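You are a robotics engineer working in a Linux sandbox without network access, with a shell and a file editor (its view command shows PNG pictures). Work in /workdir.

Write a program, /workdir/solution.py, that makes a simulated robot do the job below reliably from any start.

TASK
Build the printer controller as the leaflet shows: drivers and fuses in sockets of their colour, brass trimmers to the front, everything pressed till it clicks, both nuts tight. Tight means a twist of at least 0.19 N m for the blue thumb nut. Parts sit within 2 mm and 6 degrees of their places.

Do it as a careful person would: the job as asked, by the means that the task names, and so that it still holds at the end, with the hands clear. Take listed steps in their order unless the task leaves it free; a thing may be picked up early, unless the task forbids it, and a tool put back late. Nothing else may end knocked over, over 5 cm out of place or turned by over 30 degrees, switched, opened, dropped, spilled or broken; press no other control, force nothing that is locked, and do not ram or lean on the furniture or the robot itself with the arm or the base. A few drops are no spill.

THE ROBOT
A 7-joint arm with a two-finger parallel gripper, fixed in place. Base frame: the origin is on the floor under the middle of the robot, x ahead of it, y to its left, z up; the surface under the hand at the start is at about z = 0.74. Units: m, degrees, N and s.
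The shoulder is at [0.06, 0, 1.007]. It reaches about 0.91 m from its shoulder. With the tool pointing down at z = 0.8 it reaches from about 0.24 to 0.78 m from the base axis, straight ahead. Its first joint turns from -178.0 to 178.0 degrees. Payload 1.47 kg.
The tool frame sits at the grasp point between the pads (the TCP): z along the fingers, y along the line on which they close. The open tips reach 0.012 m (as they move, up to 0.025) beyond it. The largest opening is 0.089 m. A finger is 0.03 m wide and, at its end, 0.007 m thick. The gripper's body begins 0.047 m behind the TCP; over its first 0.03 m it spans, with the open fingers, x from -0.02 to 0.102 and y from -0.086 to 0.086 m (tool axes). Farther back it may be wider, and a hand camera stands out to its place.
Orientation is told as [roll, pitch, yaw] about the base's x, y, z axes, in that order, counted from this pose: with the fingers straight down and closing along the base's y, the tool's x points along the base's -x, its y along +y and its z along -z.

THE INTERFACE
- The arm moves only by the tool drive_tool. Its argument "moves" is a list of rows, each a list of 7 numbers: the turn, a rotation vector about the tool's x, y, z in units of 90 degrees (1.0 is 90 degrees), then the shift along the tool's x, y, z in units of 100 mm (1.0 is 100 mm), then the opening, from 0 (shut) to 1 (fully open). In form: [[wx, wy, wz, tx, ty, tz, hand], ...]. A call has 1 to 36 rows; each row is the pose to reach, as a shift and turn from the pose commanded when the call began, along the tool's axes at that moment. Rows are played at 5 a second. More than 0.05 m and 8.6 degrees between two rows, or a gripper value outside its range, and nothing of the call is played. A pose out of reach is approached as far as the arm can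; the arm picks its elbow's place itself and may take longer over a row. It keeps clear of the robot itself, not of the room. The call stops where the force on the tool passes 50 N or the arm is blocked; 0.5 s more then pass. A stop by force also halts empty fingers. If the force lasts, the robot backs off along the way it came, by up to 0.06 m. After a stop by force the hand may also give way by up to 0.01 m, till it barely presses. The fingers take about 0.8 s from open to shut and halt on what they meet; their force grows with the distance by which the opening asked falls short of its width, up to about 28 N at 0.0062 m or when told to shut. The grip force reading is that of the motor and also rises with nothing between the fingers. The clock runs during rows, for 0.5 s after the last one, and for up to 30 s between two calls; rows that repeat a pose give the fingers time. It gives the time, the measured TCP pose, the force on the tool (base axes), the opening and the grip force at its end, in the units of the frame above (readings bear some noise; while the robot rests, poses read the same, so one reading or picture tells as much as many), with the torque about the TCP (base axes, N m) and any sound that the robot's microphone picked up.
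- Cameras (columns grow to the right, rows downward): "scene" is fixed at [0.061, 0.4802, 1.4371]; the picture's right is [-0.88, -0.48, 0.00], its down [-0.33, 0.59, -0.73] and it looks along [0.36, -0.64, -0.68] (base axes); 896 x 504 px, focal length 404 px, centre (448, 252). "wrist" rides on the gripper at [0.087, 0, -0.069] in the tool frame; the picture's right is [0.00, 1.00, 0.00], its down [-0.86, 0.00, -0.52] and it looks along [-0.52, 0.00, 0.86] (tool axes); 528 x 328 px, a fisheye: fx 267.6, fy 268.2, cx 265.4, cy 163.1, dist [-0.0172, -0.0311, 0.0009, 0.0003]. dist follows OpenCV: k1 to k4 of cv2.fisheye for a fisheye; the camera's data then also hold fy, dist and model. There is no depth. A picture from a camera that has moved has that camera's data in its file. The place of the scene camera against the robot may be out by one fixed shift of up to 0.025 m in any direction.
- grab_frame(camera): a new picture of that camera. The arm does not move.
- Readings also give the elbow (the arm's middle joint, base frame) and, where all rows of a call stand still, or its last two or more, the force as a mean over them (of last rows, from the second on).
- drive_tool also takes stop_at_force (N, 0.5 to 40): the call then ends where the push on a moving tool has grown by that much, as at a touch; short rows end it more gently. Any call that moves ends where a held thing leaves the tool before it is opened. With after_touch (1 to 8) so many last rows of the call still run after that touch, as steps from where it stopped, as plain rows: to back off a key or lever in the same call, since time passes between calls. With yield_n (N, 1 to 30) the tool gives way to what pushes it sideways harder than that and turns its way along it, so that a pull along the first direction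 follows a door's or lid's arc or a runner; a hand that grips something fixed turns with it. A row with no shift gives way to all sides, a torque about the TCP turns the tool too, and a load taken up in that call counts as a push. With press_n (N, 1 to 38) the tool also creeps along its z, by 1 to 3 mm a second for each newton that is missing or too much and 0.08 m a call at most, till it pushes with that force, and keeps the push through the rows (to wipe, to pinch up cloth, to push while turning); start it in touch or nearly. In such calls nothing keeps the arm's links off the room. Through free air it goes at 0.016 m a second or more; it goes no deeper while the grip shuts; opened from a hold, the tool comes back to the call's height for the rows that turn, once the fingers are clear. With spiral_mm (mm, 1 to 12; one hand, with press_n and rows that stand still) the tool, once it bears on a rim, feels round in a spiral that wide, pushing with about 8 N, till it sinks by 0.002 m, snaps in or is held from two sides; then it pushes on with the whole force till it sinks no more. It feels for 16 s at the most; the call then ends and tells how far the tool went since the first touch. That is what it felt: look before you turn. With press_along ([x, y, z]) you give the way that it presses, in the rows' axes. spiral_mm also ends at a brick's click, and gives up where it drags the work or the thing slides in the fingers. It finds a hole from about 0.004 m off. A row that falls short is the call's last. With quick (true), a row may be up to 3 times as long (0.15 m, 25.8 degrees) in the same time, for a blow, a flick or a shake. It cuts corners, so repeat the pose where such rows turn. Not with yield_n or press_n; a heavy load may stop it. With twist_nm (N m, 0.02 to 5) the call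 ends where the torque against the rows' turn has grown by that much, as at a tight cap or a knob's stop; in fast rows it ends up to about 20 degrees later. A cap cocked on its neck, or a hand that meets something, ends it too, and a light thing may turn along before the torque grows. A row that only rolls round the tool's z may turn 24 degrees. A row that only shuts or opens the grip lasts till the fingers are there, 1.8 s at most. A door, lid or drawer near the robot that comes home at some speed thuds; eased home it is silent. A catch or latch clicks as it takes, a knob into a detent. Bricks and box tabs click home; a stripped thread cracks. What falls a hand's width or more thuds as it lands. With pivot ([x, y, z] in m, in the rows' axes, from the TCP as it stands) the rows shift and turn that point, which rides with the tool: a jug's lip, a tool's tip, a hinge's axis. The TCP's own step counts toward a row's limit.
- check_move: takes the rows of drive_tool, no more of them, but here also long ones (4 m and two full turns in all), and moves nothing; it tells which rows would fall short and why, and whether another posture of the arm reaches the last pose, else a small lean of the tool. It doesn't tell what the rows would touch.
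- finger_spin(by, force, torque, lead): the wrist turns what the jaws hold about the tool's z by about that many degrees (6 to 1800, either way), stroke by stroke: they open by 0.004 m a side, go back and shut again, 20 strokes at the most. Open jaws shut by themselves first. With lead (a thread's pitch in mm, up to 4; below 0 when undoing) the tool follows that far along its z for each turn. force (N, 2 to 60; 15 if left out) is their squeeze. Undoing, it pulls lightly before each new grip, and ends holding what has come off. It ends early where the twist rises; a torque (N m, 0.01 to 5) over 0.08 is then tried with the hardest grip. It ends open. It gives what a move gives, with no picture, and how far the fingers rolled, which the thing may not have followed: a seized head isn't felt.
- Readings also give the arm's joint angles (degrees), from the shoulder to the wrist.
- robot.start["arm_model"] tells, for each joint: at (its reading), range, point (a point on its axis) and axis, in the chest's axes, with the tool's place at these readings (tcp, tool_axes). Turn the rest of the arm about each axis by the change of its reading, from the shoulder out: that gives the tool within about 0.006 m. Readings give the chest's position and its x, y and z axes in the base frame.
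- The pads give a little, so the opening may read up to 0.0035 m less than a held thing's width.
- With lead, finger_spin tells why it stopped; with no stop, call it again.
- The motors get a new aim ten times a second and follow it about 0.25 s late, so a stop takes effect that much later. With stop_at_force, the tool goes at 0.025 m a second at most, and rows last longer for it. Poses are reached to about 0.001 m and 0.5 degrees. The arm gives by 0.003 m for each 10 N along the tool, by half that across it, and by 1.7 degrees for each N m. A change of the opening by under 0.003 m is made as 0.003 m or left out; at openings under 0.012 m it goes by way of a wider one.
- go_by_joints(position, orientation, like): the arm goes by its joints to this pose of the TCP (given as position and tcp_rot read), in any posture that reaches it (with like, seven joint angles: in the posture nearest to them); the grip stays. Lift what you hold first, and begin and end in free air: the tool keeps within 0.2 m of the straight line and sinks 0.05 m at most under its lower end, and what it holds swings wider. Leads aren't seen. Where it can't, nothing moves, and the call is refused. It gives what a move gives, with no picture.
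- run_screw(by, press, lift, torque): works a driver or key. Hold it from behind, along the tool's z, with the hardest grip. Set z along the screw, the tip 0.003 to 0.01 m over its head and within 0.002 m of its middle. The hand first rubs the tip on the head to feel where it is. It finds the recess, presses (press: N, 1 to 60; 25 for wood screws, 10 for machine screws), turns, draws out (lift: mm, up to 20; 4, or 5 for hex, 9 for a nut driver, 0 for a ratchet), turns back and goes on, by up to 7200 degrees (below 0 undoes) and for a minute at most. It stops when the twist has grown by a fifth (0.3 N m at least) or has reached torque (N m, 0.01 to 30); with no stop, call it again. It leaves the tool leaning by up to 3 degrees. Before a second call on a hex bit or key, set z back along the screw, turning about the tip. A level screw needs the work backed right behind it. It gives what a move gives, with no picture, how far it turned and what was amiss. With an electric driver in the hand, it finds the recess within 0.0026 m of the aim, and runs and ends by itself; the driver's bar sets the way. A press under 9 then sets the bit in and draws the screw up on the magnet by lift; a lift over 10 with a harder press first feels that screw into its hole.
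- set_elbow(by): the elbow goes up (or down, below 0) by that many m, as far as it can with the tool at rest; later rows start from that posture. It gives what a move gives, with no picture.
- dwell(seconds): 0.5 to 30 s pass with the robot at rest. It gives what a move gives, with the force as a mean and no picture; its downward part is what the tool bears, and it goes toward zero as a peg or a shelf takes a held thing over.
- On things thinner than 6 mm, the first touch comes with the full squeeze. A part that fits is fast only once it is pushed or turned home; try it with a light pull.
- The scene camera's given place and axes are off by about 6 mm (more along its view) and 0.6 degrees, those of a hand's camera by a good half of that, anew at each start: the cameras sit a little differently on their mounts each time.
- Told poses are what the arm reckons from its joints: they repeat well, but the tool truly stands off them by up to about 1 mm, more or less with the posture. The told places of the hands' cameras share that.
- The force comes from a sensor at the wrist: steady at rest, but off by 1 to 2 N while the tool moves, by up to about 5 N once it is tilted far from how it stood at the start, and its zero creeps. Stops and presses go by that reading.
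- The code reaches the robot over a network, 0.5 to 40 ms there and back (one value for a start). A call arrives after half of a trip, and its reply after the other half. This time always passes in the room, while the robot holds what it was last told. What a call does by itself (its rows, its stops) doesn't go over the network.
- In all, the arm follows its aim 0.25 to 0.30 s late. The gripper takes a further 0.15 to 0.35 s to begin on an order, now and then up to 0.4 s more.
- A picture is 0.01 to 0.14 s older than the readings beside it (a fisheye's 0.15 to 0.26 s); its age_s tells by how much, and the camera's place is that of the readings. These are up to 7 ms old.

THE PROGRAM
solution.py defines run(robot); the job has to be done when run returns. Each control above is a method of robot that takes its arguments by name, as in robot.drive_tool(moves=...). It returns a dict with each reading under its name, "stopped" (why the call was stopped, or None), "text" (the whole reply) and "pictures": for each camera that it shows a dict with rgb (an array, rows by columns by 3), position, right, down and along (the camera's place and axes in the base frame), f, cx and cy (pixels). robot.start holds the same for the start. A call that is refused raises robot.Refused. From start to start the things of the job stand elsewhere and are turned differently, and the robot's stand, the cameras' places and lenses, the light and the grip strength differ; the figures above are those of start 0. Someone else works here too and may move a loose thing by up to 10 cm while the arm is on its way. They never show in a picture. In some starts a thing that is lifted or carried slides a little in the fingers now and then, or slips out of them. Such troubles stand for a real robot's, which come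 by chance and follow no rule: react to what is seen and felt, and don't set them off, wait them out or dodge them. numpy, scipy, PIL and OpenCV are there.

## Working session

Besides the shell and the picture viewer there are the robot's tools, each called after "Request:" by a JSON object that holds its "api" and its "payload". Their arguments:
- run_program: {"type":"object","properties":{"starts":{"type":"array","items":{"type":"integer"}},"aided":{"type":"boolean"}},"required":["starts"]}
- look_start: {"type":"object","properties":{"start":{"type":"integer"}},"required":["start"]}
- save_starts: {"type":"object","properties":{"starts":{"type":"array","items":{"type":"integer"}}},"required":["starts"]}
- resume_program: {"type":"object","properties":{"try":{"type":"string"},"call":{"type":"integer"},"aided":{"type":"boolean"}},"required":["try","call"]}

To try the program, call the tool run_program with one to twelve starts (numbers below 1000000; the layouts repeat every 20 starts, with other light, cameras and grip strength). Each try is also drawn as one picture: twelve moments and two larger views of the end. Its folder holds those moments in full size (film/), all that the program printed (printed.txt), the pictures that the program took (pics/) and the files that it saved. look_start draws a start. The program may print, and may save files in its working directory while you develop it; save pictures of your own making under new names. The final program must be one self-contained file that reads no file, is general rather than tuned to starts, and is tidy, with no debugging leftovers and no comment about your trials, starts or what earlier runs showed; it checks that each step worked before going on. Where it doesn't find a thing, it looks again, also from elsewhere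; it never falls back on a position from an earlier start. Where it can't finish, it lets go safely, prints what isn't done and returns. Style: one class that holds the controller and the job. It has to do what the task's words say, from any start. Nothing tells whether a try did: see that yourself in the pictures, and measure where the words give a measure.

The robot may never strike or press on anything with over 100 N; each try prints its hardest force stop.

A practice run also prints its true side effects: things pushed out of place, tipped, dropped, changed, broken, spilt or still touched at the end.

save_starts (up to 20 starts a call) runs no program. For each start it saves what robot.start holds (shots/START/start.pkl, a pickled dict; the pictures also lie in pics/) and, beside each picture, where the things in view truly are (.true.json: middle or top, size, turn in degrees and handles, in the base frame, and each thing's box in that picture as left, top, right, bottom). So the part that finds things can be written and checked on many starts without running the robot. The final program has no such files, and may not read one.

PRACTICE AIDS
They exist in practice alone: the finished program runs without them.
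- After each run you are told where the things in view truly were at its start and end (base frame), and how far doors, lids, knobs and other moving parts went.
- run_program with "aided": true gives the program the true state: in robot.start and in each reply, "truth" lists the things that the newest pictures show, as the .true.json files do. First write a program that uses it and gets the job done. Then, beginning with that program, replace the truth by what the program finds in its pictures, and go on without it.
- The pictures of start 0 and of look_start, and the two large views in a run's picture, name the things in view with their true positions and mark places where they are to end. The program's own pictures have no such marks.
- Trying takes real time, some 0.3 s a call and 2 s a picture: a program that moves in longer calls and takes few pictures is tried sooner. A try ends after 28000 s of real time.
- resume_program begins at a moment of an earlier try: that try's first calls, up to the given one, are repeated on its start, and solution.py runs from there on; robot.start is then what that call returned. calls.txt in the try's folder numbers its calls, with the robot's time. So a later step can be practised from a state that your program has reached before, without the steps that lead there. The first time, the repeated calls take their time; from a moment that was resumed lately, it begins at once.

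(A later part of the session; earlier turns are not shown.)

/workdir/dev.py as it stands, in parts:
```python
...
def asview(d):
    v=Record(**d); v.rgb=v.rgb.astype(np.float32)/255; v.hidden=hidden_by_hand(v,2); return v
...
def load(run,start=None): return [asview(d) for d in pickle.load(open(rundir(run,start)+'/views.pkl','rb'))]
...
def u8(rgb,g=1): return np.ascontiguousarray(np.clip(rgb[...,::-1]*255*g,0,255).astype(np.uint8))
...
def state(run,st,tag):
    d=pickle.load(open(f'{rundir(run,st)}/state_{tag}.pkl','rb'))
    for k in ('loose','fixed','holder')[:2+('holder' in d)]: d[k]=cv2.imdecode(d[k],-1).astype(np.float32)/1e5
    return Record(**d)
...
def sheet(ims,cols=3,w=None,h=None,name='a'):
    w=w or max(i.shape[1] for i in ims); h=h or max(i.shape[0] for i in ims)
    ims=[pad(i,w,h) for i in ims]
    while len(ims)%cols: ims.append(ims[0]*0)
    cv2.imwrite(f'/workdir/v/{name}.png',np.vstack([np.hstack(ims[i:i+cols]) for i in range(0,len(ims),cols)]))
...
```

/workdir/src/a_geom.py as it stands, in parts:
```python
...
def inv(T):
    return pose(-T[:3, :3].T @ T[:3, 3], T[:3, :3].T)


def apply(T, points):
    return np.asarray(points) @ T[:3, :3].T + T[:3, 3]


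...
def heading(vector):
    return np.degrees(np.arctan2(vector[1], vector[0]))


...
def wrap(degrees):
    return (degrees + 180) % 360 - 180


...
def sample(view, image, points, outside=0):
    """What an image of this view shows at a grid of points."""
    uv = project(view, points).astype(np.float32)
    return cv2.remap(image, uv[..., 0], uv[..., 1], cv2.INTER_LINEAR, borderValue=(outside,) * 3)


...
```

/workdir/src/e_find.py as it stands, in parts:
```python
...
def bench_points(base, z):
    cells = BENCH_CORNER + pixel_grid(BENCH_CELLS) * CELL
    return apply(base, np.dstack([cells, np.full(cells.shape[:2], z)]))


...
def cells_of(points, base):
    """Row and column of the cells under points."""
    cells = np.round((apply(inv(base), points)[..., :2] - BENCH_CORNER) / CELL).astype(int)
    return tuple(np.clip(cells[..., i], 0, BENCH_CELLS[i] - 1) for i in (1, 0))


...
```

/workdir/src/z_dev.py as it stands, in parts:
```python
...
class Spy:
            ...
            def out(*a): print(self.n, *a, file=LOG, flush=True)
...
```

Request:
{"api": "run_program", "payload": {"starts": [102,104,106,107,109,110,111,113,114,116,117,118], "aided": true}}

```text
start 102: the program ran to its end; ended at 2782 s after 1642 calls; force stops 0; side effects: none; picture: runs/036_start102/film.png
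truly, at the start (base frame, m): controller cover middle [0.521, 0.096, 0.756], turned -88.0 degrees; controller board middle [0.264, 0.191, 0.757], turned -87.0 degrees; red stepper driver middle [0.268, -0.095, 0.746], turned -101.0 degrees; green stepper driver middle [0.287, 0.053, 0.746], turned -151.0 degrees; purple stepper driver middle [0.229, -0.164, 0.746], turned -80.0 degrees; white stepper driver middle [0.24, -0.009, 0.746], turned -69.0 degrees; blue stepper driver middle [0.309, -0.054, 0.746], turned -90.0 degrees; small heat sink middle [0.307, -0.123, 0.746], turned -179.0 degrees; small heat sink middle [0.528, -0.163, 0.746], turned -62.0 degrees; small heat sink middle [0.345, 0.09, 0.746], turned -159.0 degrees; small heat sink middle [0.284, -0.187, 0.746], turned 84.0 degrees; small heat sink middle [0.461, 0.054, 0.746], turned -14.0 degrees; radio module middle [0.487, -0.121, 0.747], turned -45.0 degrees; red fuse middle [0.425, 0.28, 0.755], turned -90.0 degrees; yellow fuse middle [0.381, 0.28, 0.755], turned -90.0 degrees; green terminal block middle [0.585, 0.237, 0.745], turned 173.0 degrees
truly, at the end (base frame, m): controller cover middle [0.424, 0.075, 0.788], turned 90.0 degrees; controller board middle [0.423, 0.075, 0.756], turned -90.0 degrees; red stepper driver middle [0.437, 0.143, 0.761], turned -90.0 degrees; green stepper driver middle [0.437, 0.109, 0.761], turned -91.0 degrees; purple stepper driver middle [0.437, 0.075, 0.761], turned -90.0 degrees; white stepper driver middle [0.437, 0.041, 0.761], turned -90.0 degrees; radio module middle [0.405, 0.075, 0.762], turned 90.0 degrees; cover fan middle [0.424, 0.075, 0.793], turned 180.0 degrees; blue thumb nut middle [0.423, -0.033, 0.794], turned -154.0 degrees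; blue thumb nut middle [0.423, 0.184, 0.794], turned -101.0 degrees; cover rest middle [0.521, 0.096, 0.746], turned -88.0 degrees; bed glue tube middle [0.338, -0.26, 0.782], turned -90.0 degrees; sensor case middle [0.266, -0.26, 0.764], turned -90.0 degrees; white tray middle [0.483, -0.3, 0.751], turned -90.0 degrees; circuit board rest middle [0.264, 0.191, 0.746], turned -87.0 degrees; leaflet middle [0.742, 0.025, 0.873], turned -87.0 degrees
radio module: nothing was felt at its place

start 104: the program ran to its end; ended at 2932 s after 2000 calls; force stops 0; side effects: none; picture: runs/036_start104/film.png
truly, at the start (base frame, m): controller cover middle [0.422, 0.556, 0.756], turned -50.0 degrees; controller board middle [0.152, 0.459, 0.757], turned -42.0 degrees; red stepper driver middle [0.438, 0.203, 0.746], turned -17.0 degrees; green stepper driver middle [0.384, 0.291, 0.746], turned 88.0 degrees; purple stepper driver middle [0.403, 0.144, 0.746], turned -31.0 degrees; white stepper driver middle [0.422, 0.272, 0.746], turned -78.0 degrees; blue stepper driver middle [0.241, 0.298, 0.746], turned -48.0 degrees; small heat sink middle [0.256, 0.377, 0.746], turned 3.0 degrees; small heat sink middle [0.283, 0.59, 0.746], turned 30.0 degrees; small heat sink middle [0.43, 0.455, 0.746], turned -33.0 degrees; small heat sink middle [0.511, 0.302, 0.746], turned -23.0 degrees; small heat sink middle [0.425, 0.319, 0.746], turned 44.0 degrees; radio module middle [0.666, 0.428, 0.747], turned 120.0 degrees; red fuse middle [0.207, 0.626, 0.747], turned 166.0 degrees; yellow fuse middle [0.177, 0.573, 0.755], turned -45.0 degrees; green terminal block middle [0.287, 0.423, 0.745], turned -100.0 degrees
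truly, at the end (base frame, m): controller cover middle [0.422, 0.556, 0.756], turned -50.0 degrees; controller board middle [0.352, 0.458, 0.756], turned -45.0 degrees; purple stepper driver middle [0.362, 0.468, 0.761], turned -45.0 degrees; white stepper driver middle [0.386, 0.444, 0.761], turned -45.0 degrees; blue stepper driver middle [0.41, 0.42, 0.761], turned -45.0 degrees; small heat sink middle [0.316, 0.518, 0.773], turned 135.0 degrees; small heat sink middle [0.34, 0.494, 0.773], turned -45.0 degrees; small heat sink middle [0.364, 0.47, 0.773], turned -45.0 degrees; small heat sink middle [0.388, 0.446, 0.773], turned -45.0 degrees; small heat sink middle [0.412, 0.422, 0.773], turned -46.0 degrees; radio module middle [0.339, 0.445, 0.762], turned 135.0 degrees; yellow fuse middle [0.366, 0.419, 0.764], turned -45.0 degrees; green terminal block middle [0.287, 0.498, 0.764], turned -45.0 degrees; green terminal block middle [0.417, 0.294, 0.75], turned -45.0 degrees; cover fan middle [0.318, 0.337, 0.745], turned 60.0 degrees; blue thumb nut middle [0.522, 0.413, 0.746], turned -20.0 degrees
green driver: it slipped out of the fingers
heat sink: it slipped out of the fingers
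heat sink: it is no longer where it was
heat sink: it slipped out of the fingers
yellow fuse: it is no longer where it was
radio module: it is no longer where it was
terminal block: it slipped out of the fingers
le "solution.py", line 1165, in settle
    self.rest()
    ~~~~~~~~~^^
  File "solution.py", line 1146, in rest
    self.note(self.robot.dwell(seconds=0.8))
              ~~~~~~~~~~~~~~~~^^^^^^^^^^^^^
  File "solution.py", line 1988, in call
    if self.n > LIMIT[0]: raise KeyboardInterrupt('call limit')
                          ^^^^^^^^^^^^^^^^^^^^^^^^^^^^^^^^^^^^^
KeyboardInterrupt: call limit

start 106: the program ran to its end; ended at 2940 s after 2000 calls; force stops 0; side effects: none; picture: runs/036_start106/film.png
truly, at the start (base frame, m): controller cover middle [0.448, 0.515, 0.756], turned -48.0 degrees; controller board middle [0.193, 0.436, 0.757], turned -47.0 degrees; red stepper driver middle [0.418, 0.229, 0.746], turned -16.0 degrees; green stepper driver middle [0.281, 0.276, 0.746], turned 147.0 degrees; purple stepper driver middle [0.514, 0.222, 0.746], turned -51.0 degrees; white stepper driver middle [0.348, 0.298, 0.746], turned -25.0 degrees; blue stepper driver middle [0.342, 0.223, 0.746], turned -53.0 degrees; small heat sink middle [0.414, 0.125, 0.746], turned 83.0 degrees; small heat sink middle [0.56, 0.368, 0.746], turned -117.0 degrees; small heat sink middle [0.223, 0.322, 0.746], turned 128.0 degrees; small heat sink middle [0.402, 0.476, 0.746], turned 34.0 degrees; small heat sink middle [0.394, 0.295, 0.746], turned -132.0 degrees; radio module middle [0.24, 0.493, 0.747], turned -134.0 degrees; red fuse middle [0.235, 0.59, 0.745], turned 97.0 degrees; yellow fuse middle [0.206, 0.562, 0.745], turned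 7.0 degrees; green terminal block middle [0.301, 0.597, 0.745], turned 61.0 degrees
truly, at the end (base frame, m): controller cover middle [0.448, 0.515, 0.756], turned -48.0 degrees; controller board middle [0.387, 0.423, 0.756], turned -45.0 degrees; red stepper driver middle [0.35, 0.481, 0.761], turned -45.0 degrees; green stepper driver middle [0.374, 0.457, 0.761], turned -45.0 degrees; purple stepper driver middle [0.398, 0.433, 0.761], turned -45.0 degrees; white stepper driver middle [0.422, 0.409, 0.761], turned -45.0 degrees; blue stepper driver middle [0.446, 0.385, 0.761], turned -45.0 degrees; small heat sink middle [0.423, 0.41, 0.773], turned 136.0 degrees; small heat sink middle [0.399, 0.435, 0.773], turned -45.0 degrees; small heat sink middle [0.447, 0.386, 0.773], turned -45.0 degrees; small heat sink middle [0.375, 0.459, 0.773], turned 135.0 degrees; small heat sink middle [0.351, 0.483, 0.773], turned 135.0 degrees; radio module middle [0.375, 0.41, 0.763], turned 135.0 degrees; red fuse middle [0.348, 0.437, 0.764], turned 135.0 degrees; yellow fuse middle [0.401, 0.384, 0.764], turned -45.0 degrees; green terminal block middle [0.322, 0.462, 0.764], turned -45.0 degrees
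yellow fuse: it did not click
terminal block: it was not found
terminal block: it was not found

  File "solution.py", line 1135, in play
    reply = self.note(self.robot.drive_tool(moves=self.rows(poses), **options))
                      ~~~~~~~~~~~~~~~~~~~~~^^^^^^^^^^^^^^^^^^^^^^^^^^^^^^^^^^^
  File "solution.py", line 1988, in call
    if self.n > LIMIT[0]: raise KeyboardInterrupt('call limit')
                          ^^^^^^^^^^^^^^^^^^^^^^^^^^^^^^^^^^^^^
KeyboardInterrupt: call limit

start 107: the program ran to its end; ended at 2619 s after 1615 calls; force stops 1, the hardest at 59 N; side effects: none; picture: runs/036_start107/film.png
truly, at the start (base frame, m): controller cover middle [0.479, 0.505, 0.756], turned -42.0 degrees; controller board middle [0.204, 0.373, 0.757], turned -41.0 degrees; red stepper driver middle [0.453, 0.172, 0.746], turned -80.0 degrees; green stepper driver middle [0.308, 0.292, 0.746], turned -29.0 degrees; purple stepper driver middle [0.414, 0.149, 0.746], turned -42.0 degrees; white stepper driver middle [0.365, 0.207, 0.746], turned -165.0 degrees; blue stepper driver middle [0.53, 0.197, 0.746], turned -74.0 degrees; small heat sink middle [0.422, 0.2, 0.746], turned 147.0 degrees; small heat sink middle [0.529, 0.256, 0.746], turned -10.0 degrees; small heat sink middle [0.271, 0.399, 0.746], turned -129.0 degrees; small heat sink middle [0.407, 0.317, 0.746], turned 7.0 degrees; small heat sink middle [0.542, 0.12, 0.746], turned 46.0 degrees; radio module middle [0.551, 0.35, 0.747], turned -128.0 degrees; red fuse middle [0.279, 0.534, 0.755], turned -45.0 degrees; yellow fuse middle [0.238, 0.528, 0.745], turned 123.0 degrees; green terminal block middle [0.315, 0.594, 0.745], turned 30.0 degrees
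truly, at the end (base frame, m): controller cover middle [0.423, 0.388, 0.788], turned 135.0 degrees; controller board middle [0.423, 0.387, 0.756], turned -45.0 degrees; cover fan middle [0.423, 0.388, 0.793], turned 135.0 degrees; blue thumb nut middle [0.5, 0.311, 0.794], turned 49.0 degrees; blue thumb nut middle [0.346, 0.464, 0.794], turned 167.0 degrees; cover rest middle [0.479, 0.505, 0.746], turned -42.0 degrees; bed glue tube middle [0.6, 0.091, 0.782], turned -45.0 degrees; sensor case middle [0.549, 0.04, 0.764], turned -45.0 degrees; white tray middle [0.73, 0.165, 0.751], turned -45.0 degrees; leaflet middle [0.702, 0.552, 0.873], turned -57.0 degrees; circuit board rest middle [0.204, 0.373, 0.746], turned -41.0 degrees; rod oil bottle middle [0.656, 0.034, 0.784], turned -45.0 degrees; grease pot middle [0.605, -0.017, 0.765], turned -45.0 degrees
white driver: it slipped out of the fingers
red fuse: it slipped out of the fingers
yellow fuse: the grip missed it
yellow fuse: the grip missed it
yellow fuse: the hand met something on its way

start 109: the program ran to its end; ended at 2837 s after 2000 calls; force stops 0; side effects: none; picture: runs/036_start109/film.png
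truly, at the start (base frame, m): controller cover middle [0.42, 0.49, 0.756], turned -45.0 degrees; controller board middle [0.207, 0.349, 0.757], turned -45.0 degrees; red stepper driver middle [0.484, 0.177, 0.746], turned 127.0 degrees; green stepper driver middle [0.284, 0.228, 0.746], turned 113.0 degrees; purple stepper driver middle [0.508, 0.15, 0.746], turned -32.0 degrees; white stepper driver middle [0.354, 0.198, 0.746], turned -15.0 degrees; blue stepper driver middle [0.432, 0.114, 0.746], turned -63.0 degrees; small heat sink middle [0.202, 0.267, 0.746], turned -68.0 degrees; small heat sink middle [0.34, 0.315, 0.746], turned 108.0 degrees; small heat sink middle [0.35, 0.268, 0.746], turned -11.0 degrees; small heat sink middle [0.64, 0.286, 0.746], turned -15.0 degrees; small heat sink middle [0.701, 0.331, 0.746], turned -44.0 degrees; radio module middle [0.451, 0.0, 0.747], turned 142.0 degrees; red fuse middle [0.244, 0.499, 0.755], turned -45.0 degrees; yellow fuse middle [0.255, 0.431, 0.743], turned 118.0 degrees; green terminal block middle [0.366, 0.457, 0.745], turned -81.0 degrees
truly, at the end (base frame, m): controller cover middle [0.42, 0.49, 0.756], turned -45.0 degrees; controller board middle [0.387, 0.352, 0.756], turned -45.0 degrees; red stepper driver middle [0.35, 0.411, 0.761], turned -45.0 degrees; green stepper driver middle [0.374, 0.386, 0.761], turned -45.0 degrees; purple stepper driver middle [0.398, 0.362, 0.761], turned -45.0 degrees; white stepper driver middle [0.422, 0.338, 0.761], turned -45.0 degrees; blue stepper driver middle [0.446, 0.314, 0.761], turned -45.0 degrees; small heat sink middle [0.375, 0.388, 0.773], turned -45.0 degrees; small heat sink middle [0.351, 0.412, 0.773], turned 135.0 degrees;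 small heat sink middle [0.399, 0.364, 0.773], turned -44.0 degrees; small heat sink middle [0.423, 0.34, 0.773], turned 136.0 degrees; small heat sink middle [0.701, 0.331, 0.746], turned -44.0 degrees; radio module middle [0.451, 0.0, 0.747], turned 142.0 degrees; red fuse middle [0.244, 0.499, 0.755], turned -45.0 degrees; yellow fuse middle [0.255, 0.431, 0.743], turned 118.0 degrees; green terminal block middle [0.366, 0.457, 0.745], turned -81.0 degrees
board: it slipped out of the fingers
heat sink: it is no longer where it was
heat sink: it was not found
heat sink: it was not found
lution.py", line 1224, in route
    if "every row is in reach" in self.robot.check_move(moves=self.rows(poses))["text"]:
                                  ~~~~~~~~~~~~~~~~~~~~~^^^^^^^^^^^^^^^^^^^^^^^^
  File "solution.py", line 1988, in call
    if self.n > LIMIT[0]: raise KeyboardInterrupt('call limit')
                          ^^^^^^^^^^^^^^^^^^^^^^^^^^^^^^^^^^^^^
KeyboardInterrupt: call limit

start 110: the program ran to its end; ended at 2629 s after 1522 calls; force stops 0; side effects: none; picture: runs/036_start110/film.png
truly, at the start (base frame, m): controller cover middle [0.325, 0.587, 0.756], turned -50.0 degrees; controller board middle [0.108, 0.474, 0.757], turned -38.0 degrees; red stepper driver middle [0.286, 0.307, 0.746], turned -10.0 degrees; green stepper driver middle [0.212, 0.392, 0.746], turned -18.0 degrees; purple stepper driver middle [0.281, 0.203, 0.746], turned -14.0 degrees; white stepper driver middle [0.187, 0.3, 0.746], turned -7.0 degrees; blue stepper driver middle [0.332, 0.228, 0.746], turned -16.0 degrees; small heat sink middle [0.262, 0.361, 0.746], turned 112.0 degrees; small heat sink middle [0.47, 0.428, 0.746], turned -179.0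 degrees; small heat sink middle [0.304, 0.254, 0.746], turned 19.0 degrees; small heat sink middle [0.303, 0.383, 0.746], turned 77.0 degrees; small heat sink middle [0.493, 0.381, 0.746], turned 141.0 degrees; radio module middle [0.515, 0.437, 0.747], turned 47.0 degrees; red fuse middle [0.138, 0.605, 0.755], turned -45.0 degrees; yellow fuse middle [0.107, 0.573, 0.755], turned -45.0 degrees; green terminal block middle [0.203, 0.707, 0.745], turned 149.0 degrees
truly, at the end (base frame, m): controller cover middle [0.282, 0.458, 0.788], turned 135.0 degrees; controller board middle [0.281, 0.458, 0.756], turned -45.0 degrees; red stepper driver middle [0.244, 0.517, 0.761], turned -45.0 degrees; green stepper driver middle [0.268, 0.492, 0.761], turned -45.0 degrees; purple stepper driver middle [0.292, 0.468, 0.761], turned -45.0 degrees; white stepper driver middle [0.316, 0.444, 0.761], turned -45.0 degrees; blue stepper driver middle [0.34, 0.42, 0.761], turned -45.0 degrees; cover fan middle [0.282, 0.458, 0.793], turned 45.0 degrees; blue thumb nut middle [0.358, 0.381, 0.794], turned 13.0 degrees; blue thumb nut middle [0.205, 0.535, 0.794], turned 34.0 degrees; cover rest middle [0.325, 0.587, 0.746], turned -50.0 degrees; bed glue tube middle [0.458, 0.161, 0.782], turned -45.0 degrees; circuit board rest middle [0.108, 0.474, 0.746], turned -38.0 degrees; sensor case middle [0.407, 0.11, 0.764], turned -45.0 degrees; leaflet middle [0.521, 0.627, 0.873], turned -48.0 degrees; white tray middle [0.589, 0.235, 0.751], turned -45.0 degrees
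yellow fuse: it is no longer where it was

start 111: the program ran to its end; ended at 2721 s after 1633 calls; force stops 0; side effects: none; picture: runs/036_start111/film.png
truly, at the start (base frame, m): controller cover middle [0.626, 0.004, 0.756], turned -107.0 degrees; controller board middle [0.315, 0.078, 0.757], turned -102.0 degrees; red stepper driver middle [0.352, -0.11, 0.746], turned -122.0 degrees; green stepper driver middle [0.313, -0.055, 0.746], turned -90.0 degrees; purple stepper driver middle [0.303, -0.187, 0.746], turned -70.0 degrees; white stepper driver middle [0.414, -0.159, 0.746], turned 5.0 degrees; blue stepper driver middle [0.289, -0.107, 0.746], turned -122.0 degrees; small heat sink middle [0.326, -0.317, 0.746], turned -163.0 degrees; small heat sink middle [0.429, 0.126, 0.746], turned 136.0 degrees; small heat sink middle [0.459, -0.208, 0.746], turned 0.0 degrees; small heat sink middle [0.409, 0.055, 0.746], turned 98.0 degrees; small heat sink middle [0.49, -0.186, 0.746], turned -126.0 degrees; radio module middle [0.384, -0.206, 0.747], turned 161.0 degrees; red fuse middle [0.496, 0.18, 0.745], turned -141.0 degrees; yellow fuse middle [0.447, 0.164, 0.747], turned 22.0 degrees; green terminal block middle [0.53, -0.001, 0.745], turned 5.0 degrees
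truly, at the end (base frame, m): controller cover middle [0.474, -0.025, 0.788], turned -90.0 degrees; controller board middle [0.473, -0.025, 0.756], turned -90.0 degrees; cover fan middle [0.474, -0.025, 0.793], turned -90.0 degrees; blue thumb nut middle [0.473, -0.134, 0.794], turned -145.0 degrees; blue thumb nut middle [0.473, 0.084, 0.794], turned 108.0 degrees; cover rest middle [0.626, 0.004, 0.746], turned -107.0 degrees; bed glue tube middle [0.388, -0.36, 0.782], turned -90.0 degrees; circuit board rest middle [0.315, 0.078, 0.746], turned -102.0 degrees; sensor case middle [0.316, -0.36, 0.764], turned -90.0 degrees; white tray middle [0.533, -0.4, 0.751], turned -90.0 degrees; rod oil bottle middle [0.388, -0.44, 0.784], turned -90.0 degrees; leaflet middle [0.805, -0.054, 0.873], turned -91.0 degrees; grease pot middle [0.316, -0.44, 0.765], turned -90.0 degrees
terminal block: it slipped out of the fingers

start 113: the program ran to its end; ended at 3002 s after 1823 calls; force stops 0; side effects: none; picture: runs/036_start113/film.png
truly, at the start (base frame, m): controller cover middle [0.557, 0.046, 0.756], turned -94.0 degrees; controller board middle [0.325, 0.064, 0.757], turned -88.0 degrees; red stepper driver middle [0.326, -0.09, 0.746], turned -123.0 degrees; green stepper driver middle [0.31, -0.135, 0.746], turned 65.0 degrees; purple stepper driver middle [0.316, -0.322, 0.746], turned -97.0 degrees; white stepper driver middle [0.251, -0.044, 0.746], turned -93.0 degrees; blue stepper driver middle [0.269, -0.141, 0.746], turned -88.0 degrees; small heat sink middle [0.235, -0.262, 0.746], turned -14.0 degrees; small heat sink middle [0.303, -0.231, 0.746], turned 85.0 degrees; small heat sink middle [0.504, -0.273, 0.746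], turned 90.0 degrees; small heat sink middle [0.25, -0.2, 0.746], turned -81.0 degrees; small heat sink middle [0.268, -0.081, 0.746], turned 48.0 degrees; radio module middle [0.594, -0.204, 0.747], turned -19.0 degrees; red fuse middle [0.535, 0.197, 0.743], turned 127.0 degrees; yellow fuse middle [0.244, 0.16, 0.743], turned 37.0 degrees; green terminal block middle [0.248, 0.062, 0.745], turned -107.0 degrees
truly, at the end (base frame, m): controller cover middle [0.423, -0.024, 0.788], turned -90.0 degrees; controller board middle [0.423, -0.025, 0.756], turned -90.0 degrees; red stepper driver middle [0.437, 0.043, 0.761], turned -90.0 degrees; green stepper driver middle [0.437, 0.009, 0.761], turned -90.0 degrees; purple stepper driver middle [0.438, -0.025, 0.761], turned -90.0 degrees; white stepper driver middle [0.438, -0.059, 0.761], turned -90.0 degrees; blue stepper driver middle [0.438, -0.093, 0.761], turned -90.0 degrees; small heat sink middle [0.44, -0.093, 0.773], turned 90.0 degrees; small heat sink middle [0.44, -0.059, 0.773], turned 90.0 degrees; small heat sink middle [0.44, -0.025, 0.773], turned -90.0 degrees; cover fan middle [0.423, -0.024, 0.793], turned 180.0 degrees; blue thumb nut middle [0.423, 0.084, 0.794], turned -121.0 degrees; blue thumb nut middle [0.423, -0.133, 0.794], turned 148.0 degrees; circuit board rest middle [0.325, 0.064, 0.746], turned -88.0 degrees; cover rest middle [0.557, 0.046, 0.746], turned -94.0 degrees; bed glue tube middle [0.338, -0.36, 0.782], turned -90.0 degrees
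yellow fuse: it slipped out of the fingers
yellow fuse: it slipped out of the fingers

start 114: the program ran to its end; ended at 2483 s after 1472 calls; force stops 0; side effects: none; picture: runs/036_start114/film.png
truly, at the start (base frame, m): controller cover middle [0.594, 0.025, 0.756], turned -90.0 degrees; controller board middle [0.349, 0.149, 0.757], turned -88.0 degrees; red stepper driver middle [0.374, -0.167, 0.746], turned -80.0 degrees; green stepper driver middle [0.365, -0.004, 0.746], turned -82.0 degrees; purple stepper driver middle [0.281, -0.204, 0.746], turned -82.0 degrees; white stepper driver middle [0.394, -0.052, 0.746], turned -72.0 degrees; blue stepper driver middle [0.317, 0.0, 0.746], turned -92.0 degrees; small heat sink middle [0.411, -0.111, 0.746], turned -111.0 degrees; small heat sink middle [0.317, -0.147, 0.746], turned 34.0 degrees; small heat sink middle [0.5, -0.218, 0.746], turned -112.0 degrees; small heat sink middle [0.535, -0.121, 0.746], turned 62.0 degrees; small heat sink middle [0.419, -0.012, 0.746], turned -99.0 degrees; radio module middle [0.417, 0.027, 0.747], turned 96.0 degrees; red fuse middle [0.475, 0.23, 0.755], turned -90.0 degrees; yellow fuse middle [0.446, 0.239, 0.747], turned -77.0 degrees; green terminal block middle [0.521, 0.174, 0.745], turned -58.0 degrees
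truly, at the end (base frame, m): controller cover middle [0.473, 0.025, 0.788], turned 90.0 degrees; controller board middle [0.473, 0.025, 0.756], turned -90.0 degrees; radio module middle [0.455, 0.025, 0.761], turned 90.0 degrees; cover fan middle [0.473, 0.025, 0.793], turned 0.0 degrees; blue thumb nut middle [0.473, 0.134, 0.794], turned 50.0 degrees; blue thumb nut middle [0.473, -0.084, 0.794], turned -136.0 degrees; cover rest middle [0.594, 0.025, 0.746], turned -90.0 degrees; bed glue tube middle [0.388, -0.31, 0.782], turned -90.0 degrees; circuit board rest middle [0.349, 0.149, 0.746], turned -88.0 degrees; sensor case middle [0.316, -0.31, 0.764], turned -90.0 degrees; white tray middle [0.533, -0.35, 0.751], turned -90.0 degrees; leaflet middle [0.77, -0.004, 0.873], turned -85.0 degrees; rod oil bottle middle [0.388, -0.39, 0.784], turned -90.0 degrees; grease pot middle [0.316, -0.39, 0.765], turned -90.0 degrees

start 116: the program ran to its end; ended at 2295 s after 1344 calls; force stops 0; side effects: none; picture: runs/036_start116/film.png
truly, at the start (base frame, m): controller cover middle [0.624, 0.029, 0.756], turned -84.0 degrees; controller board middle [0.327, 0.158, 0.757], turned -101.0 degrees; red stepper driver middle [0.362, -0.223, 0.746], turned -97.0 degrees; green stepper driver middle [0.405, 0.085, 0.746], turned -83.0 degrees; purple stepper driver middle [0.312, -0.144, 0.746], turned -49.0 degrees; white stepper driver middle [0.311, -0.038, 0.746], turned -78.0 degrees; blue stepper driver middle [0.288, 0.016, 0.746], turned -85.0 degrees; small heat sink middle [0.316, -0.226, 0.746], turned 156.0 degrees; small heat sink middle [0.511, 0.186, 0.746], turned -20.0 degrees; small heat sink middle [0.266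, -0.197, 0.746], turned 121.0 degrees; small heat sink middle [0.558, -0.103, 0.746], turned 108.0 degrees; small heat sink middle [0.543, -0.2, 0.746], turned 96.0 degrees; radio module middle [0.394, -0.086, 0.747], turned -162.0 degrees; red fuse middle [0.475, 0.23, 0.755], turned -90.0 degrees; yellow fuse middle [0.431, 0.23, 0.755], turned -90.0 degrees; green terminal block middle [0.607, 0.177, 0.745], turned -163.0 degrees
truly, at the end (base frame, m): controller cover middle [0.473, 0.025, 0.788], turned 90.0 degrees; controller board middle [0.473, 0.025, 0.756], turned -90.0 degrees; red stepper driver middle [0.487, 0.093, 0.761], turned -90.0 degrees; green stepper driver middle [0.487, 0.059, 0.761], turned -90.0 degrees; purple stepper driver middle [0.488, 0.025, 0.761], turned -90.0 degrees; white stepper driver middle [0.488, -0.009, 0.761], turned -90.0 degrees; blue stepper driver middle [0.488, -0.043, 0.761], turned -90.0 degrees; radio module middle [0.455, 0.025, 0.762], turned 90.0 degrees; green terminal block middle [0.455, 0.099, 0.764], turned 90.0 degrees; cover fan middle [0.473, 0.025, 0.793], turned 180.0 degrees; blue thumb nut middle [0.473, -0.084, 0.794], turned -133.0 degrees; blue thumb nut middle [0.473, 0.134, 0.794], turned 86.0 degrees; cover rest middle [0.624, 0.029, 0.746], turned -84.0 degrees; bed glue tube middle [0.388, -0.31, 0.782], turned -90.0 degrees; sensor case middle [0.316, -0.31, 0.764], turned -90.0 degrees; white tray middle [0.533, -0.35, 0.751], turned -90.0 degrees

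start 117: the program ran to its end; ended at 2938 s after 1761 calls; force stops 0; side effects: none; picture: runs/036_start117/film.png
truly, at the start (base frame, m): controller cover middle [0.376, 0.548, 0.756], turned -38.0 degrees; controller board middle [0.206, 0.409, 0.757], turned -46.0 degrees; red stepper driver middle [0.493, 0.183, 0.746], turned -38.0 degrees; green stepper driver middle [0.305, 0.279, 0.746], turned -34.0 degrees; purple stepper driver middle [0.414, 0.224, 0.746], turned 67.0 degrees; white stepper driver middle [0.345, 0.345, 0.746], turned -64.0 degrees; blue stepper driver middle [0.395, 0.185, 0.746], turned -79.0 degrees; small heat sink middle [0.491, 0.285, 0.746], turned -81.0 degrees; small heat sink middle [0.603, 0.302, 0.746], turned 151.0 degrees; small heat sink middle [0.36, 0.249, 0.746], turned 63.0 degrees; small heat sink middle [0.297, 0.398, 0.746], turned 160.0 degrees; small heat sink middle [0.313, 0.235, 0.746], turned -179.0 degrees; radio module middle [0.505, 0.244, 0.747], turned 18.0 degrees; red fuse middle [0.244, 0.569, 0.755], turned -45.0 degrees; yellow fuse middle [0.199, 0.518, 0.744], turned 12.0 degrees; green terminal block middle [0.218, 0.303, 0.745], turned -56.0 degrees
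truly, at the end (base frame, m): controller cover middle [0.388, 0.423, 0.788], turned 135.0 degrees; controller board middle [0.387, 0.423, 0.756], turned -45.0 degrees; red stepper driver middle [0.35, 0.481, 0.761], turned -45.0 degrees; green stepper driver middle [0.374, 0.457, 0.761], turned -45.0 degrees; purple stepper driver middle [0.398, 0.433, 0.761], turned -45.0 degrees; white stepper driver middle [0.422, 0.409, 0.761], turned -45.0 degrees; blue stepper driver middle [0.446, 0.385, 0.761], turned -45.0 degrees; cover fan middle [0.388, 0.423, 0.793], turned -45.0 degrees; blue thumb nut middle [0.464, 0.346, 0.794], turned -80.0 degrees; blue thumb nut middle [0.311, 0.5, 0.794], turned -106.0 degrees; cover rest middle [0.376, 0.548, 0.746], turned -38.0 degrees; bed glue tube middle [0.564, 0.126, 0.782], turned -45.0 degrees; circuit board rest middle [0.206, 0.409, 0.746], turned -46.0 degrees; sensor case middle [0.513, 0.075, 0.764], turned -45.0 degrees; white tray middle [0.695, 0.2, 0.751], turned -45.0 degrees; rod oil bottle middle [0.621, 0.069, 0.784], turned -45.0 degrees
blue driver: it is no longer where it was
blue driver: it is no longer where it was
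fan: the grip missed it
fan: there is no room to grip it

start 118: the program ran to its end; ended at 3296 s after 1958 calls; force stops 0; side effects: none; picture: runs/036_start118/film.png
truly, at the start (base frame, m): controller cover middle [0.59, -0.009, 0.756], turned -86.0 degrees; controller board middle [0.323, 0.091, 0.757], turned -84.0 degrees; red stepper driver middle [0.365, -0.223, 0.746], turned -105.0 degrees; green stepper driver middle [0.392, -0.16, 0.746], turned -104.0 degrees; purple stepper driver middle [0.383, -0.31, 0.746], turned -94.0 degrees; white stepper driver middle [0.279, -0.049, 0.746], turned -87.0 degrees; blue stepper driver middle [0.351, -0.179, 0.746], turned -114.0 degrees; small heat sink middle [0.52, -0.131, 0.746], turned 90.0 degrees; small heat sink middle [0.526, -0.087, 0.746], turned -96.0 degrees; small heat sink middle [0.333, -0.121, 0.746], turned 98.0 degrees; small heat sink middle [0.298, -0.172, 0.746], turned 176.0 degrees; small heat sink middle [0.66, -0.151, 0.746], turned 166.0 degrees; radio module middle [0.391, -0.266, 0.747], turned 131.0 degrees; red fuse middle [0.475, 0.18, 0.755], turned -90.0 degrees; yellow fuse middle [0.431, 0.18, 0.755], turned -90.0 degrees; green terminal block middle [0.391, -0.063, 0.745], turned -150.0 degrees
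truly, at the end (base frame, m): controller cover middle [0.473, -0.025, 0.788], turned -90.0 degrees; controller board middle [0.473, -0.025, 0.756], turned -90.0 degrees; red stepper driver middle [0.487, 0.043, 0.761], turned -90.0 degrees; green stepper driver middle [0.487, 0.009, 0.761], turned -90.0 degrees; purple stepper driver middle [0.488, -0.025, 0.761], turned -90.0 degrees; white stepper driver middle [0.488, -0.059, 0.761], turned -90.0 degrees; blue stepper driver middle [0.488, -0.093, 0.761], turned -90.0 degrees; radio module middle [0.455, -0.025, 0.762], turned 90.0 degrees; red fuse middle [0.455, 0.013, 0.764], turned -90.0 degrees; green terminal block middle [0.455, 0.049, 0.764], turned -90.0 degrees; green terminal block middle [0.455, -0.099, 0.764], turned 90.0 degrees; cover fan middle [0.473, -0.025, 0.793], turned 90.0 degrees; blue thumb nut middle [0.473, -0.134, 0.794], turned 158.0 degrees; blue thumb nut middle [0.473, 0.084, 0.794], turned 49.0 degrees; cover rest middle [0.59, -0.009, 0.746], turned -86.0 degrees; bed glue tube middle [0.388, -0.36, 0.782], turned -90.0 degrees
purple driver: it is no longer where it was
heat sink: it is no longer where it was
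```

```bash
cd /workdir; for s in 102 104 106 107 109 110 111 113 114 116 117 118; do echo "== $s: $(grep checkpoint runs/036_start$s/log.txt | awk '{printf "%s:%s ",$4,$6}') $(grep checkpoint runs/036_start$s/log.txt | tail -1 | cut -d' ' -f7-)"; done; ./nt 036 106 12 200 | grep -v "^in hand\|truth in hand" | head -70
```

```text
== 102: 0:195 1:257 2:304 3:346 4:387 5:430 6:508 7:556 8:617 9:655 10:787 11:872 12:951 13:992 14:1215 15:1319 16:1426 17:1491 18:1530 19:1602 20:1642  real 2096 sim 893
== 104: 0:134 1:202 2:244 3:341 4:392 5:443 6:505 7:587 8:625 9:666 10:706 11:1167 12:1284 13:1342 14:1628 15:1802  real 2767 sim 818
== 106: 0:134 1:196 2:247 3:408 4:459 5:497 6:564 7:626 8:704 9:764 10:823 11:893 12:1011 13:1226 14:1263 15:1368  real 2040 sim 670
== 107: 0:124 1:184 2:224 3:265 4:316 5:355 6:416 7:475 8:509 9:566 10:604 11:668 12:886 13:1076 14:1112 15:1230 16:1436 17:1500 18:1536 19:1576 20:1615  real 2374 sim 819
== 109: 0:147 1:335 2:384 3:443 4:481 5:529 6:605 7:728 8:984 9:1022 10:1067  real 1720 sim 493
== 110: 0:197 1:262 2:311 3:372 4:410 5:444 6:507 7:589 8:625 9:686 10:722 11:929 12:997 13:1060 14:1136 15:1213 16:1316 17:1381 18:1414 19:1452 20:1522  real 2357 sim 820
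== 111: 0:138 1:201 2:239 3:284 4:322 5:357 6:428 7:520 8:558 9:678 10:741 11:932 12:1015 13:1097 14:1142 15:1252 16:1415 17:1481 18:1523 19:1595 20:1633  real 2444 sim 851
== 113: 0:137 1:197 2:252 3:305 4:388 5:443 6:523 7:609 8:643 9:683 10:910 11:980 12:1063 13:1314 14:1391 15:1500 16:1605 17:1669 18:1741 19:1783 20:1823  real 2407 sim 947
== 114: 0:134 1:199 2:241 3:284 4:336 5:378 6:445 7:633 8:713 9:753 10:794 11:905 12:946 13:1025 14:1070 15:1185 16:1291 17:1358 18:1396 19:1434 20:1472  real 2105 sim 806
== 116: 0:134 1:204 2:257 3:310 4:346 5:395 6:467 7:526 8:607 9:687 10:729 11:794 12:837 13:881 14:920 15:1018 16:1133 17:1197 18:1235 19:1302 20:1344  real 1884 sim 736
== 117: 0:128 1:194 2:237 3:290 4:326 5:365 6:584 7:667 8:743 9:805 10:847 11:1052 12:1101 13:1179 14:1223 15:1331 16:1441 17:1505 18:1684 19:1719 20:1761  real 2647 sim 924
== 118: 0:138 1:204 2:246 3:290 4:466 5:504 6:577 7:678 8:742 9:777 10:835 11:1405 12:1447 13:1491 14:1535 15:1633 16:1757 17:1827 18:1866 19:1906 20:1958  real 3464 sim 1032
==== checkpoint 12 call 1011 real 1437 sim 480
ranked yellow fuse 1.04 [205.6 571.6]
inspect yellow fuse [205.0 571.9 742.4 77.8 -10.6 6.9] 0.71 0.89 True
 truth [0.3 -0.6 0.6] 7.0 77
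grip yellow fuse [6.0 24.2 17.4 -129.7 25.9 118.7] cost 1241 841 w 25.2 gap 35.2 share 0.61 skew 45 1 
hover [205.3 572.0 742.4 77.8 -10.6 7.2] 0.8 'off' [0.3 0.1]
short 0.1
put down [340.8 364.2 742.7 77.8 -10.6 15.0] cost -708 touch -0.3
inspect yellow fuse [338.2 366.9 741.8 87.8 0.1 22.5] 0.9 0.96 True
 truth [0.2 -0.2 0.6] 22.0 90
grip yellow fuse [-0.0 23.7 26.9 -180.0 30.0 90.0] cost 0 0 w 18.8 gap 28.8 share 0 skew 0 0 slanted direct
hover [338.1 366.5 742.4 90.0 0.0 23.0] 0.86 'off' [-0.1 -0.4]
slant touch -0.5851807934892905
short 0.4
touched [-0.2 -0.3 7.1] seat yaw in tool 90
offered [-0.2 -1. 6.8]
pecked [-0.3 2.5 6.2] 0.6
pecked [-0.6 1.2 3.1] 2.3
pressed [0.8 -4. -5.4] False
tips touch [0.5 0.1 2.6]
pushed [9.8 9.7 -2.1] False
TROUBLE yellow fuse it did not click
stray yellow fuse [36. -16. 31.] 0.66
tumbled [37.2 -15.6 17.2 -7.2 -0.3 179.7] 0.71 0.78 True
 truth stray [[36.8 -18.3 27. ] 180 0] found [37.3 -16.8 26.6]
grip yellow fuse [5.2 0.0 34.4 180.0 12.0 0.0] cost 30072 72 w 5.0 gap 15.0 share 0.66 skew 0 -19 
hover [403.3 385.4 757.2 -7.2 -0.3 135.1] 0.5 'off' [0.1 -0.3]
short -0.4
put down [467.1 262.2 740.1 -7.2 -0.3 30.0] cost -972 touch -0.8
inspect yellow fuse [473.0 251.5 741.5 88.0 -1.2 -151.6] 0.84 0.91 True
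 truth [-0.8 0.2 0.6] 28.0 90
grip yellow fuse [0.0 23.7 9.5 90.0 -90.0 0.0] cost 2000 0 w 18.8 gap 28.8 share 0.64 skew 0 -12 
hover [473.4 251.8 742.4 90.0 -0.0 -151.4] 0.88 'off' [0. 0.4]
short -0.6
put down [396.4 180.0 742.5 90.0 -0.0 -150.0] cost -718 touch -0.1
inspect yellow fuse [397.0 179.9 741.8 89.1 -0.3 -149.8] 0.87 0.83 True
 truth [-0.2 -0.2 0.6] 30.0 90
grip yellow fuse [0.0 23.7 26.9 180.0 30.0 90.0] cost 0 0 w 18.8 gap 28.8 share 0 skew 0 0 slanted direct
hover [396.7 180.1 742.4 90.0 -0.0 -149.6] 0.86 'off' [-0.3 0.2]
slant touch -0.6673785706480784
short 0.2
touched [0.3 -0.6 5.2] seat yaw in tool 90
offered [0.3 -0.6 4.4]
pecked [-0.6 0.9 2. ] 2.4
pressed [0.6 -1. -1.6] True
==== checkpoint 13 call 1226 real 1878 sim 597
ranked radio module 0.85 [239.8 492.5]
inspect radio module [239.2 493.6 739.9 1.1 -1.5 136.0] 0.92 0.77 True
grip radio module [0.0 0.0 30.9 180.0 0.0 0.0] cost 777 777 w 20.3 gap 30.3 share 0.39 skew 0 -15 direct
hover [239.8 493.4 740.0 0.0 0.0 135.6] 0.88 'off' [0.2 -0.1]
short 0.5
touched [-0.2 0.2 5.9] seat yaw in tool 0
offered [-0.2 0.6 4.7]
pushed13 [-0.2 0.6 2.6]
pressed [-0.1 0.7 0.6] True
==== checkpoint 14 call 1263 real 1923 sim 622
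ranked terminal block 1.03 [291.5 601.8]
inspect terminal block [292.0 602.0 745.7 89.5 -0.5 60.9] 0.9 0.86 True
 truth [96. 151.2 -0.6] 67.0 90
grip terminal block [0.0 20.5 10.5 90.0 -90.0 0.0] cost 400 0 w 21.0 gap 31.0 share 0.83 skew 0 -13 
hover [291.8 601.9 745.6 90.0 -0.0 60.8] 0.95 'off' [0.1 -0. ]
short -0.0
put down [396.9 179.1 745.5 90.0 -0.0 -150.0] cost -716 touch -0.0
inspect terminal block [395.2 178.3 745.2 89.4 -0.2 -149.9] 0.82 0.89 True
 truth [0. -0.4 -0.5] -150.0 90
grip terminal block [0.0 20.7 30.7 180.0 30.0 90.0] cost 0 0 w 21.0 gap 31.0 share 0 skew 0 0 slanted 
hover [395.0 178.4 745.5 90.0 -0.0 -150.2] 0.9 'off' [-0.3 0.1]
slant touch -0.40779086774106243
short -0.5
put down [292.3 275.4 740.0 0.0 -0.3 -30.0] cost -864 touch 0.3
```

```bash
cd /workdir && ./nt 036 106 15 160 | grep -v "^in hand\|truth in hand" | head -36; cat > t.py <<'E'
from dev import *
ims=[]
for st,tag in ((106,0),(106,15),(109,0),(109,10)):
    b=state('036',st,tag)
    h=np.maximum.reduce([b.loose,b.fixed,b.holder])
    im=cv2.applyColorMap(np.uint8(np.clip(np.sqrt(h/0.2)*255,0,255)),cv2.COLORMAP_TURBO)
    for s in b.spots:
        r,c=cells_of(s.at,b.base); cv2.circle(im,(int(c),int(r)),1,(255,255,255),-1)
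    ims.append(cv2.resize(im[::-1][10:300,40:380],None,fx=1.5,fy=1.5,interpolation=cv2.INTER_NEAREST))
for st in (106,109):
    V=[v for v in load('036',st) if 'survey' in v.name]
    b=state('036',st,0); vs=V[-15:]
    pts=bench_points(b.base,0.003)
    acc=np.zeros((*pts.shape[:2],3),np.float32); best=np.full(pts.shape[:2],9.)
    for v in vs:
        d=np.linalg.norm(pts-v.camera[:3,3],axis=2)+sample(v,np.float32(v.hidden),pts,outside=1)*10
        m=d<best; acc[m]=sample(v,v.rgb,pts)[m]; best[m]=d[m]
    ims.append(cv2.resize(u8(acc,1.4)[::-1][10:300,40:380],None,fx=1.5,fy=1.5,interpolation=cv2.INTER_CUBIC))
sheet([ims[i] for i in (0,1,4,2,3,5)],cols=3)
E
python3 t.py
```

```text
==== checkpoint 15 call 1368 real 2040 sim 670
ranked terminal block 0.6 [651.4 393.7]
ranked terminal block 0.6 [651.4 393.7]
ranked terminal block 0.6 [651.4 393.7]
ranked terminal block 0.61 [650.4 393.7]
inspect terminal block [671.7 418.2 740.3 0.9 -0.1 125.3] 0.13 0.13 False
 truth NOT FOUND [-328.4 68.3 13.5] -45.0 0
ranked terminal block 0.56 [200.3 558.8]
ranked terminal block 0.56 [200.3 558.8]
ranked terminal block 0.56 [200.3 558.8]
ranked terminal block 0.58 [307.5 460.5]
inspect terminal block [329.0 474.9 750.1 92.6 -8.5 -44.5] 0.3 0.2 False
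 truth NOT FOUND [79. 287.5 -5.5] 67.0 90
ranked terminal block 0.56 [200.3 558.8]
inspect terminal block [210.5 536.4 758.4 169.9 3.1 135.0] 0.47 0.25 False
 truth NOT FOUND [121.7 -96.8 13.5] -45.0 0
ranked terminal block 0.56 [479.3 357.0]
inspect terminal block [459.2 361.6 745.8 90.5 -6.1 133.6] 0.26 0.16 False
 truth NOT FOUND [-82.3 391. -5.5] 67.0 90
ranked terminal block 0.55 [563.4 27.7]
inspect terminal block [584.4 16.2 746.0 90.3 7.0 163.7] 0.17 0.33 True
 truth NOT FOUND [-241.4 434.3 13.5] -45.0 0
ranked terminal block 0.54 [235.7 590.3]
inspect terminal block [243.4 568.7 760.7 -179.7 -0.7 135.2] 0.48 0.31 False
 truth NOT FOUND [91.5 -119.2 13.6] -45.0 0
ranked terminal block 0.53 [371.0 448.9]
inspect terminal block [375.8 453.3 740.2 0.1 -1.2 45.1] 0.2 0.28 False
 truth NOT FOUND [16.9 293.8 -5.5] 67.0 90
ranked terminal block 0.53 [454.4 382.0]
inspect terminal block [426.1 412.2 745.8 90.5 4.2 37.5] 0.17 0.18 False
 truth NOT FOUND [-57.4 366. -5.5] 67.0 90
ranked terminal block 0.53 [387.8 455.5]
inspect terminal block [379.1 467.0 741.4 3.3 -0.5 133.7] 0.35 0.28 False
 truth NOT FOUND [-65.8 6.5 13.5] -45.0 0
TROUBLE terminal block it was not found
stray terminal block [38. -14. 7.] 0.06
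```

View /workdir/v/a.png

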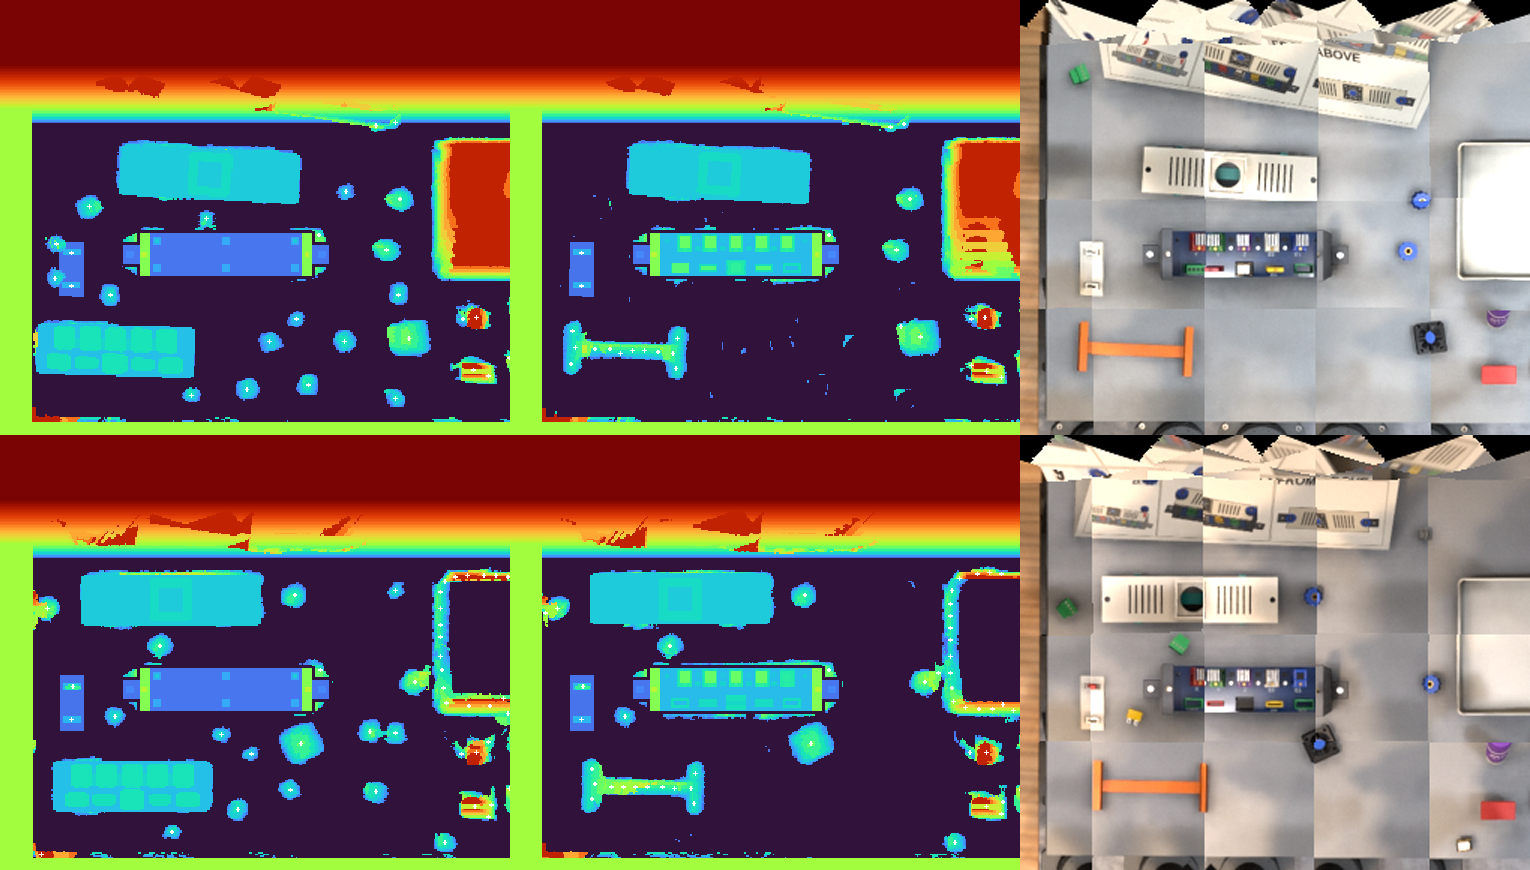

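```bash
cd /workdir && cat > t.py <<'E'
from dev import *
import glob
seen=set(); out={}
for d in sorted(glob.glob('runs/0[23]*_start*'))[::-1]:
    run,st=d[5:8],int(d.split('start')[1])
    if st%20 in seen or not os.path.exists(d+'/state_0.pkl') or st<20: continue
    base=state(run,st,0).base
    D=pickle.load(open(d+'/views.pkl','rb'))
    L=[t for v in D[:40] for t in v.get('truth') or [] if t['name']=='leaflet']
    L=[t for t in L if abs(apply(inv(base),t['centre'])[0])<0.25]
    if not L: print(d,'none'); continue
    seen.add(st%20); t=L[0]
    things={(u['name'],tuple(u['centre'])) for v in D[:26] for u in v.get('truth') or []}
    far=[(n[:12],np.round(apply(inv(base),c)[:2]*1000).tolist()) for n,c in things if apply(inv(base),c)[1]>0.15 and any(k in n for k in ('driver','sink','fuse','radio','terminal','fan','nut')) ]
    print(run,st,np.round(apply(inv(base),t['centre'])*1000),round(wrap(t['yaw']-heading(base[:3,0]))),t.get('size'),t.get('tilt'),far)
    out[st]=(run,base,[v for v in D if 'survey' in v['name']][:15],t)
pickle.dump(out,open('/tmp/leaf.pkl','wb'))
E
python3 t.py
```

```text
runs/036_start118 none
runs/036_start117 none
runs/036_start116 none
runs/036_start114 none
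runs/036_start113 none
runs/036_start111 none
runs/036_start110 none
runs/036_start109 none
runs/036_start107 none
runs/036_start106 none
runs/036_start104 none
runs/036_start102 none
runs/035_start94 none
runs/035_start90 none
runs/035_start89 none
runs/033_start78 none
runs/033_start76 none
runs/033_start62 none
runs/030_start72 none
runs/030_start68 none
runs/030_start65 none
runs/030_start61 none
runs/029_start68 none
runs/029_start65 none
runs/029_start62 none
runs/029_start61 none
runs/028_start55 none
runs/028_start50 none
runs/028_start43 none
runs/028_start40 none
runs/027_start32 none
runs/027_start29 none
runs/027_start28 none
runs/027_start25 none
runs/027_start22 none
runs/027_start21 none
```

```bash
cd /workdir && grep -l leaflet shots/*/pics/*.true.json | head -3; python3 - <<'E'
import json,glob
n=0
for f in glob.glob('/workdir/shots/*/pics/*.true.json'):
    for t in json.load(open(f))['things']:
        if 'leaflet' in t['name'] and n<3: print(f,t); n+=1
E
cat > t.py <<'E'
from dev import *
import glob
seen=set(); out={}
for d in sorted(glob.glob('runs/0[23]*_start*'))[::-1]:
    run,st=d[5:8],int(d.split('start')[1])
    if st%20 in seen or not os.path.exists(d+'/state_0.pkl') or not os.path.exists(d+'/views.pkl'): continue
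    base=state(run,st,0).base
    D=pickle.load(open(d+'/views.pkl','rb'))
    S=[v for v in D if 'survey' in v['name']][:15]
    if len(S)<15: continue
    seen.add(st%20)
    out[st]=(run,base,S)
pickle.dump(out,open('/tmp/leaf.pkl','wb')); print(sorted(seen))
ims=[u8(asview(out[st][2][2]).rgb,1.2) for st in list(out)[:6]]
sheet(ims,cols=3)
E
python3 t.py
```

```text
[0, 1, 2, 3, 4, 5, 6, 7, 8, 9, 10, 11, 12, 13, 14, 15, 16, 17, 18]
```

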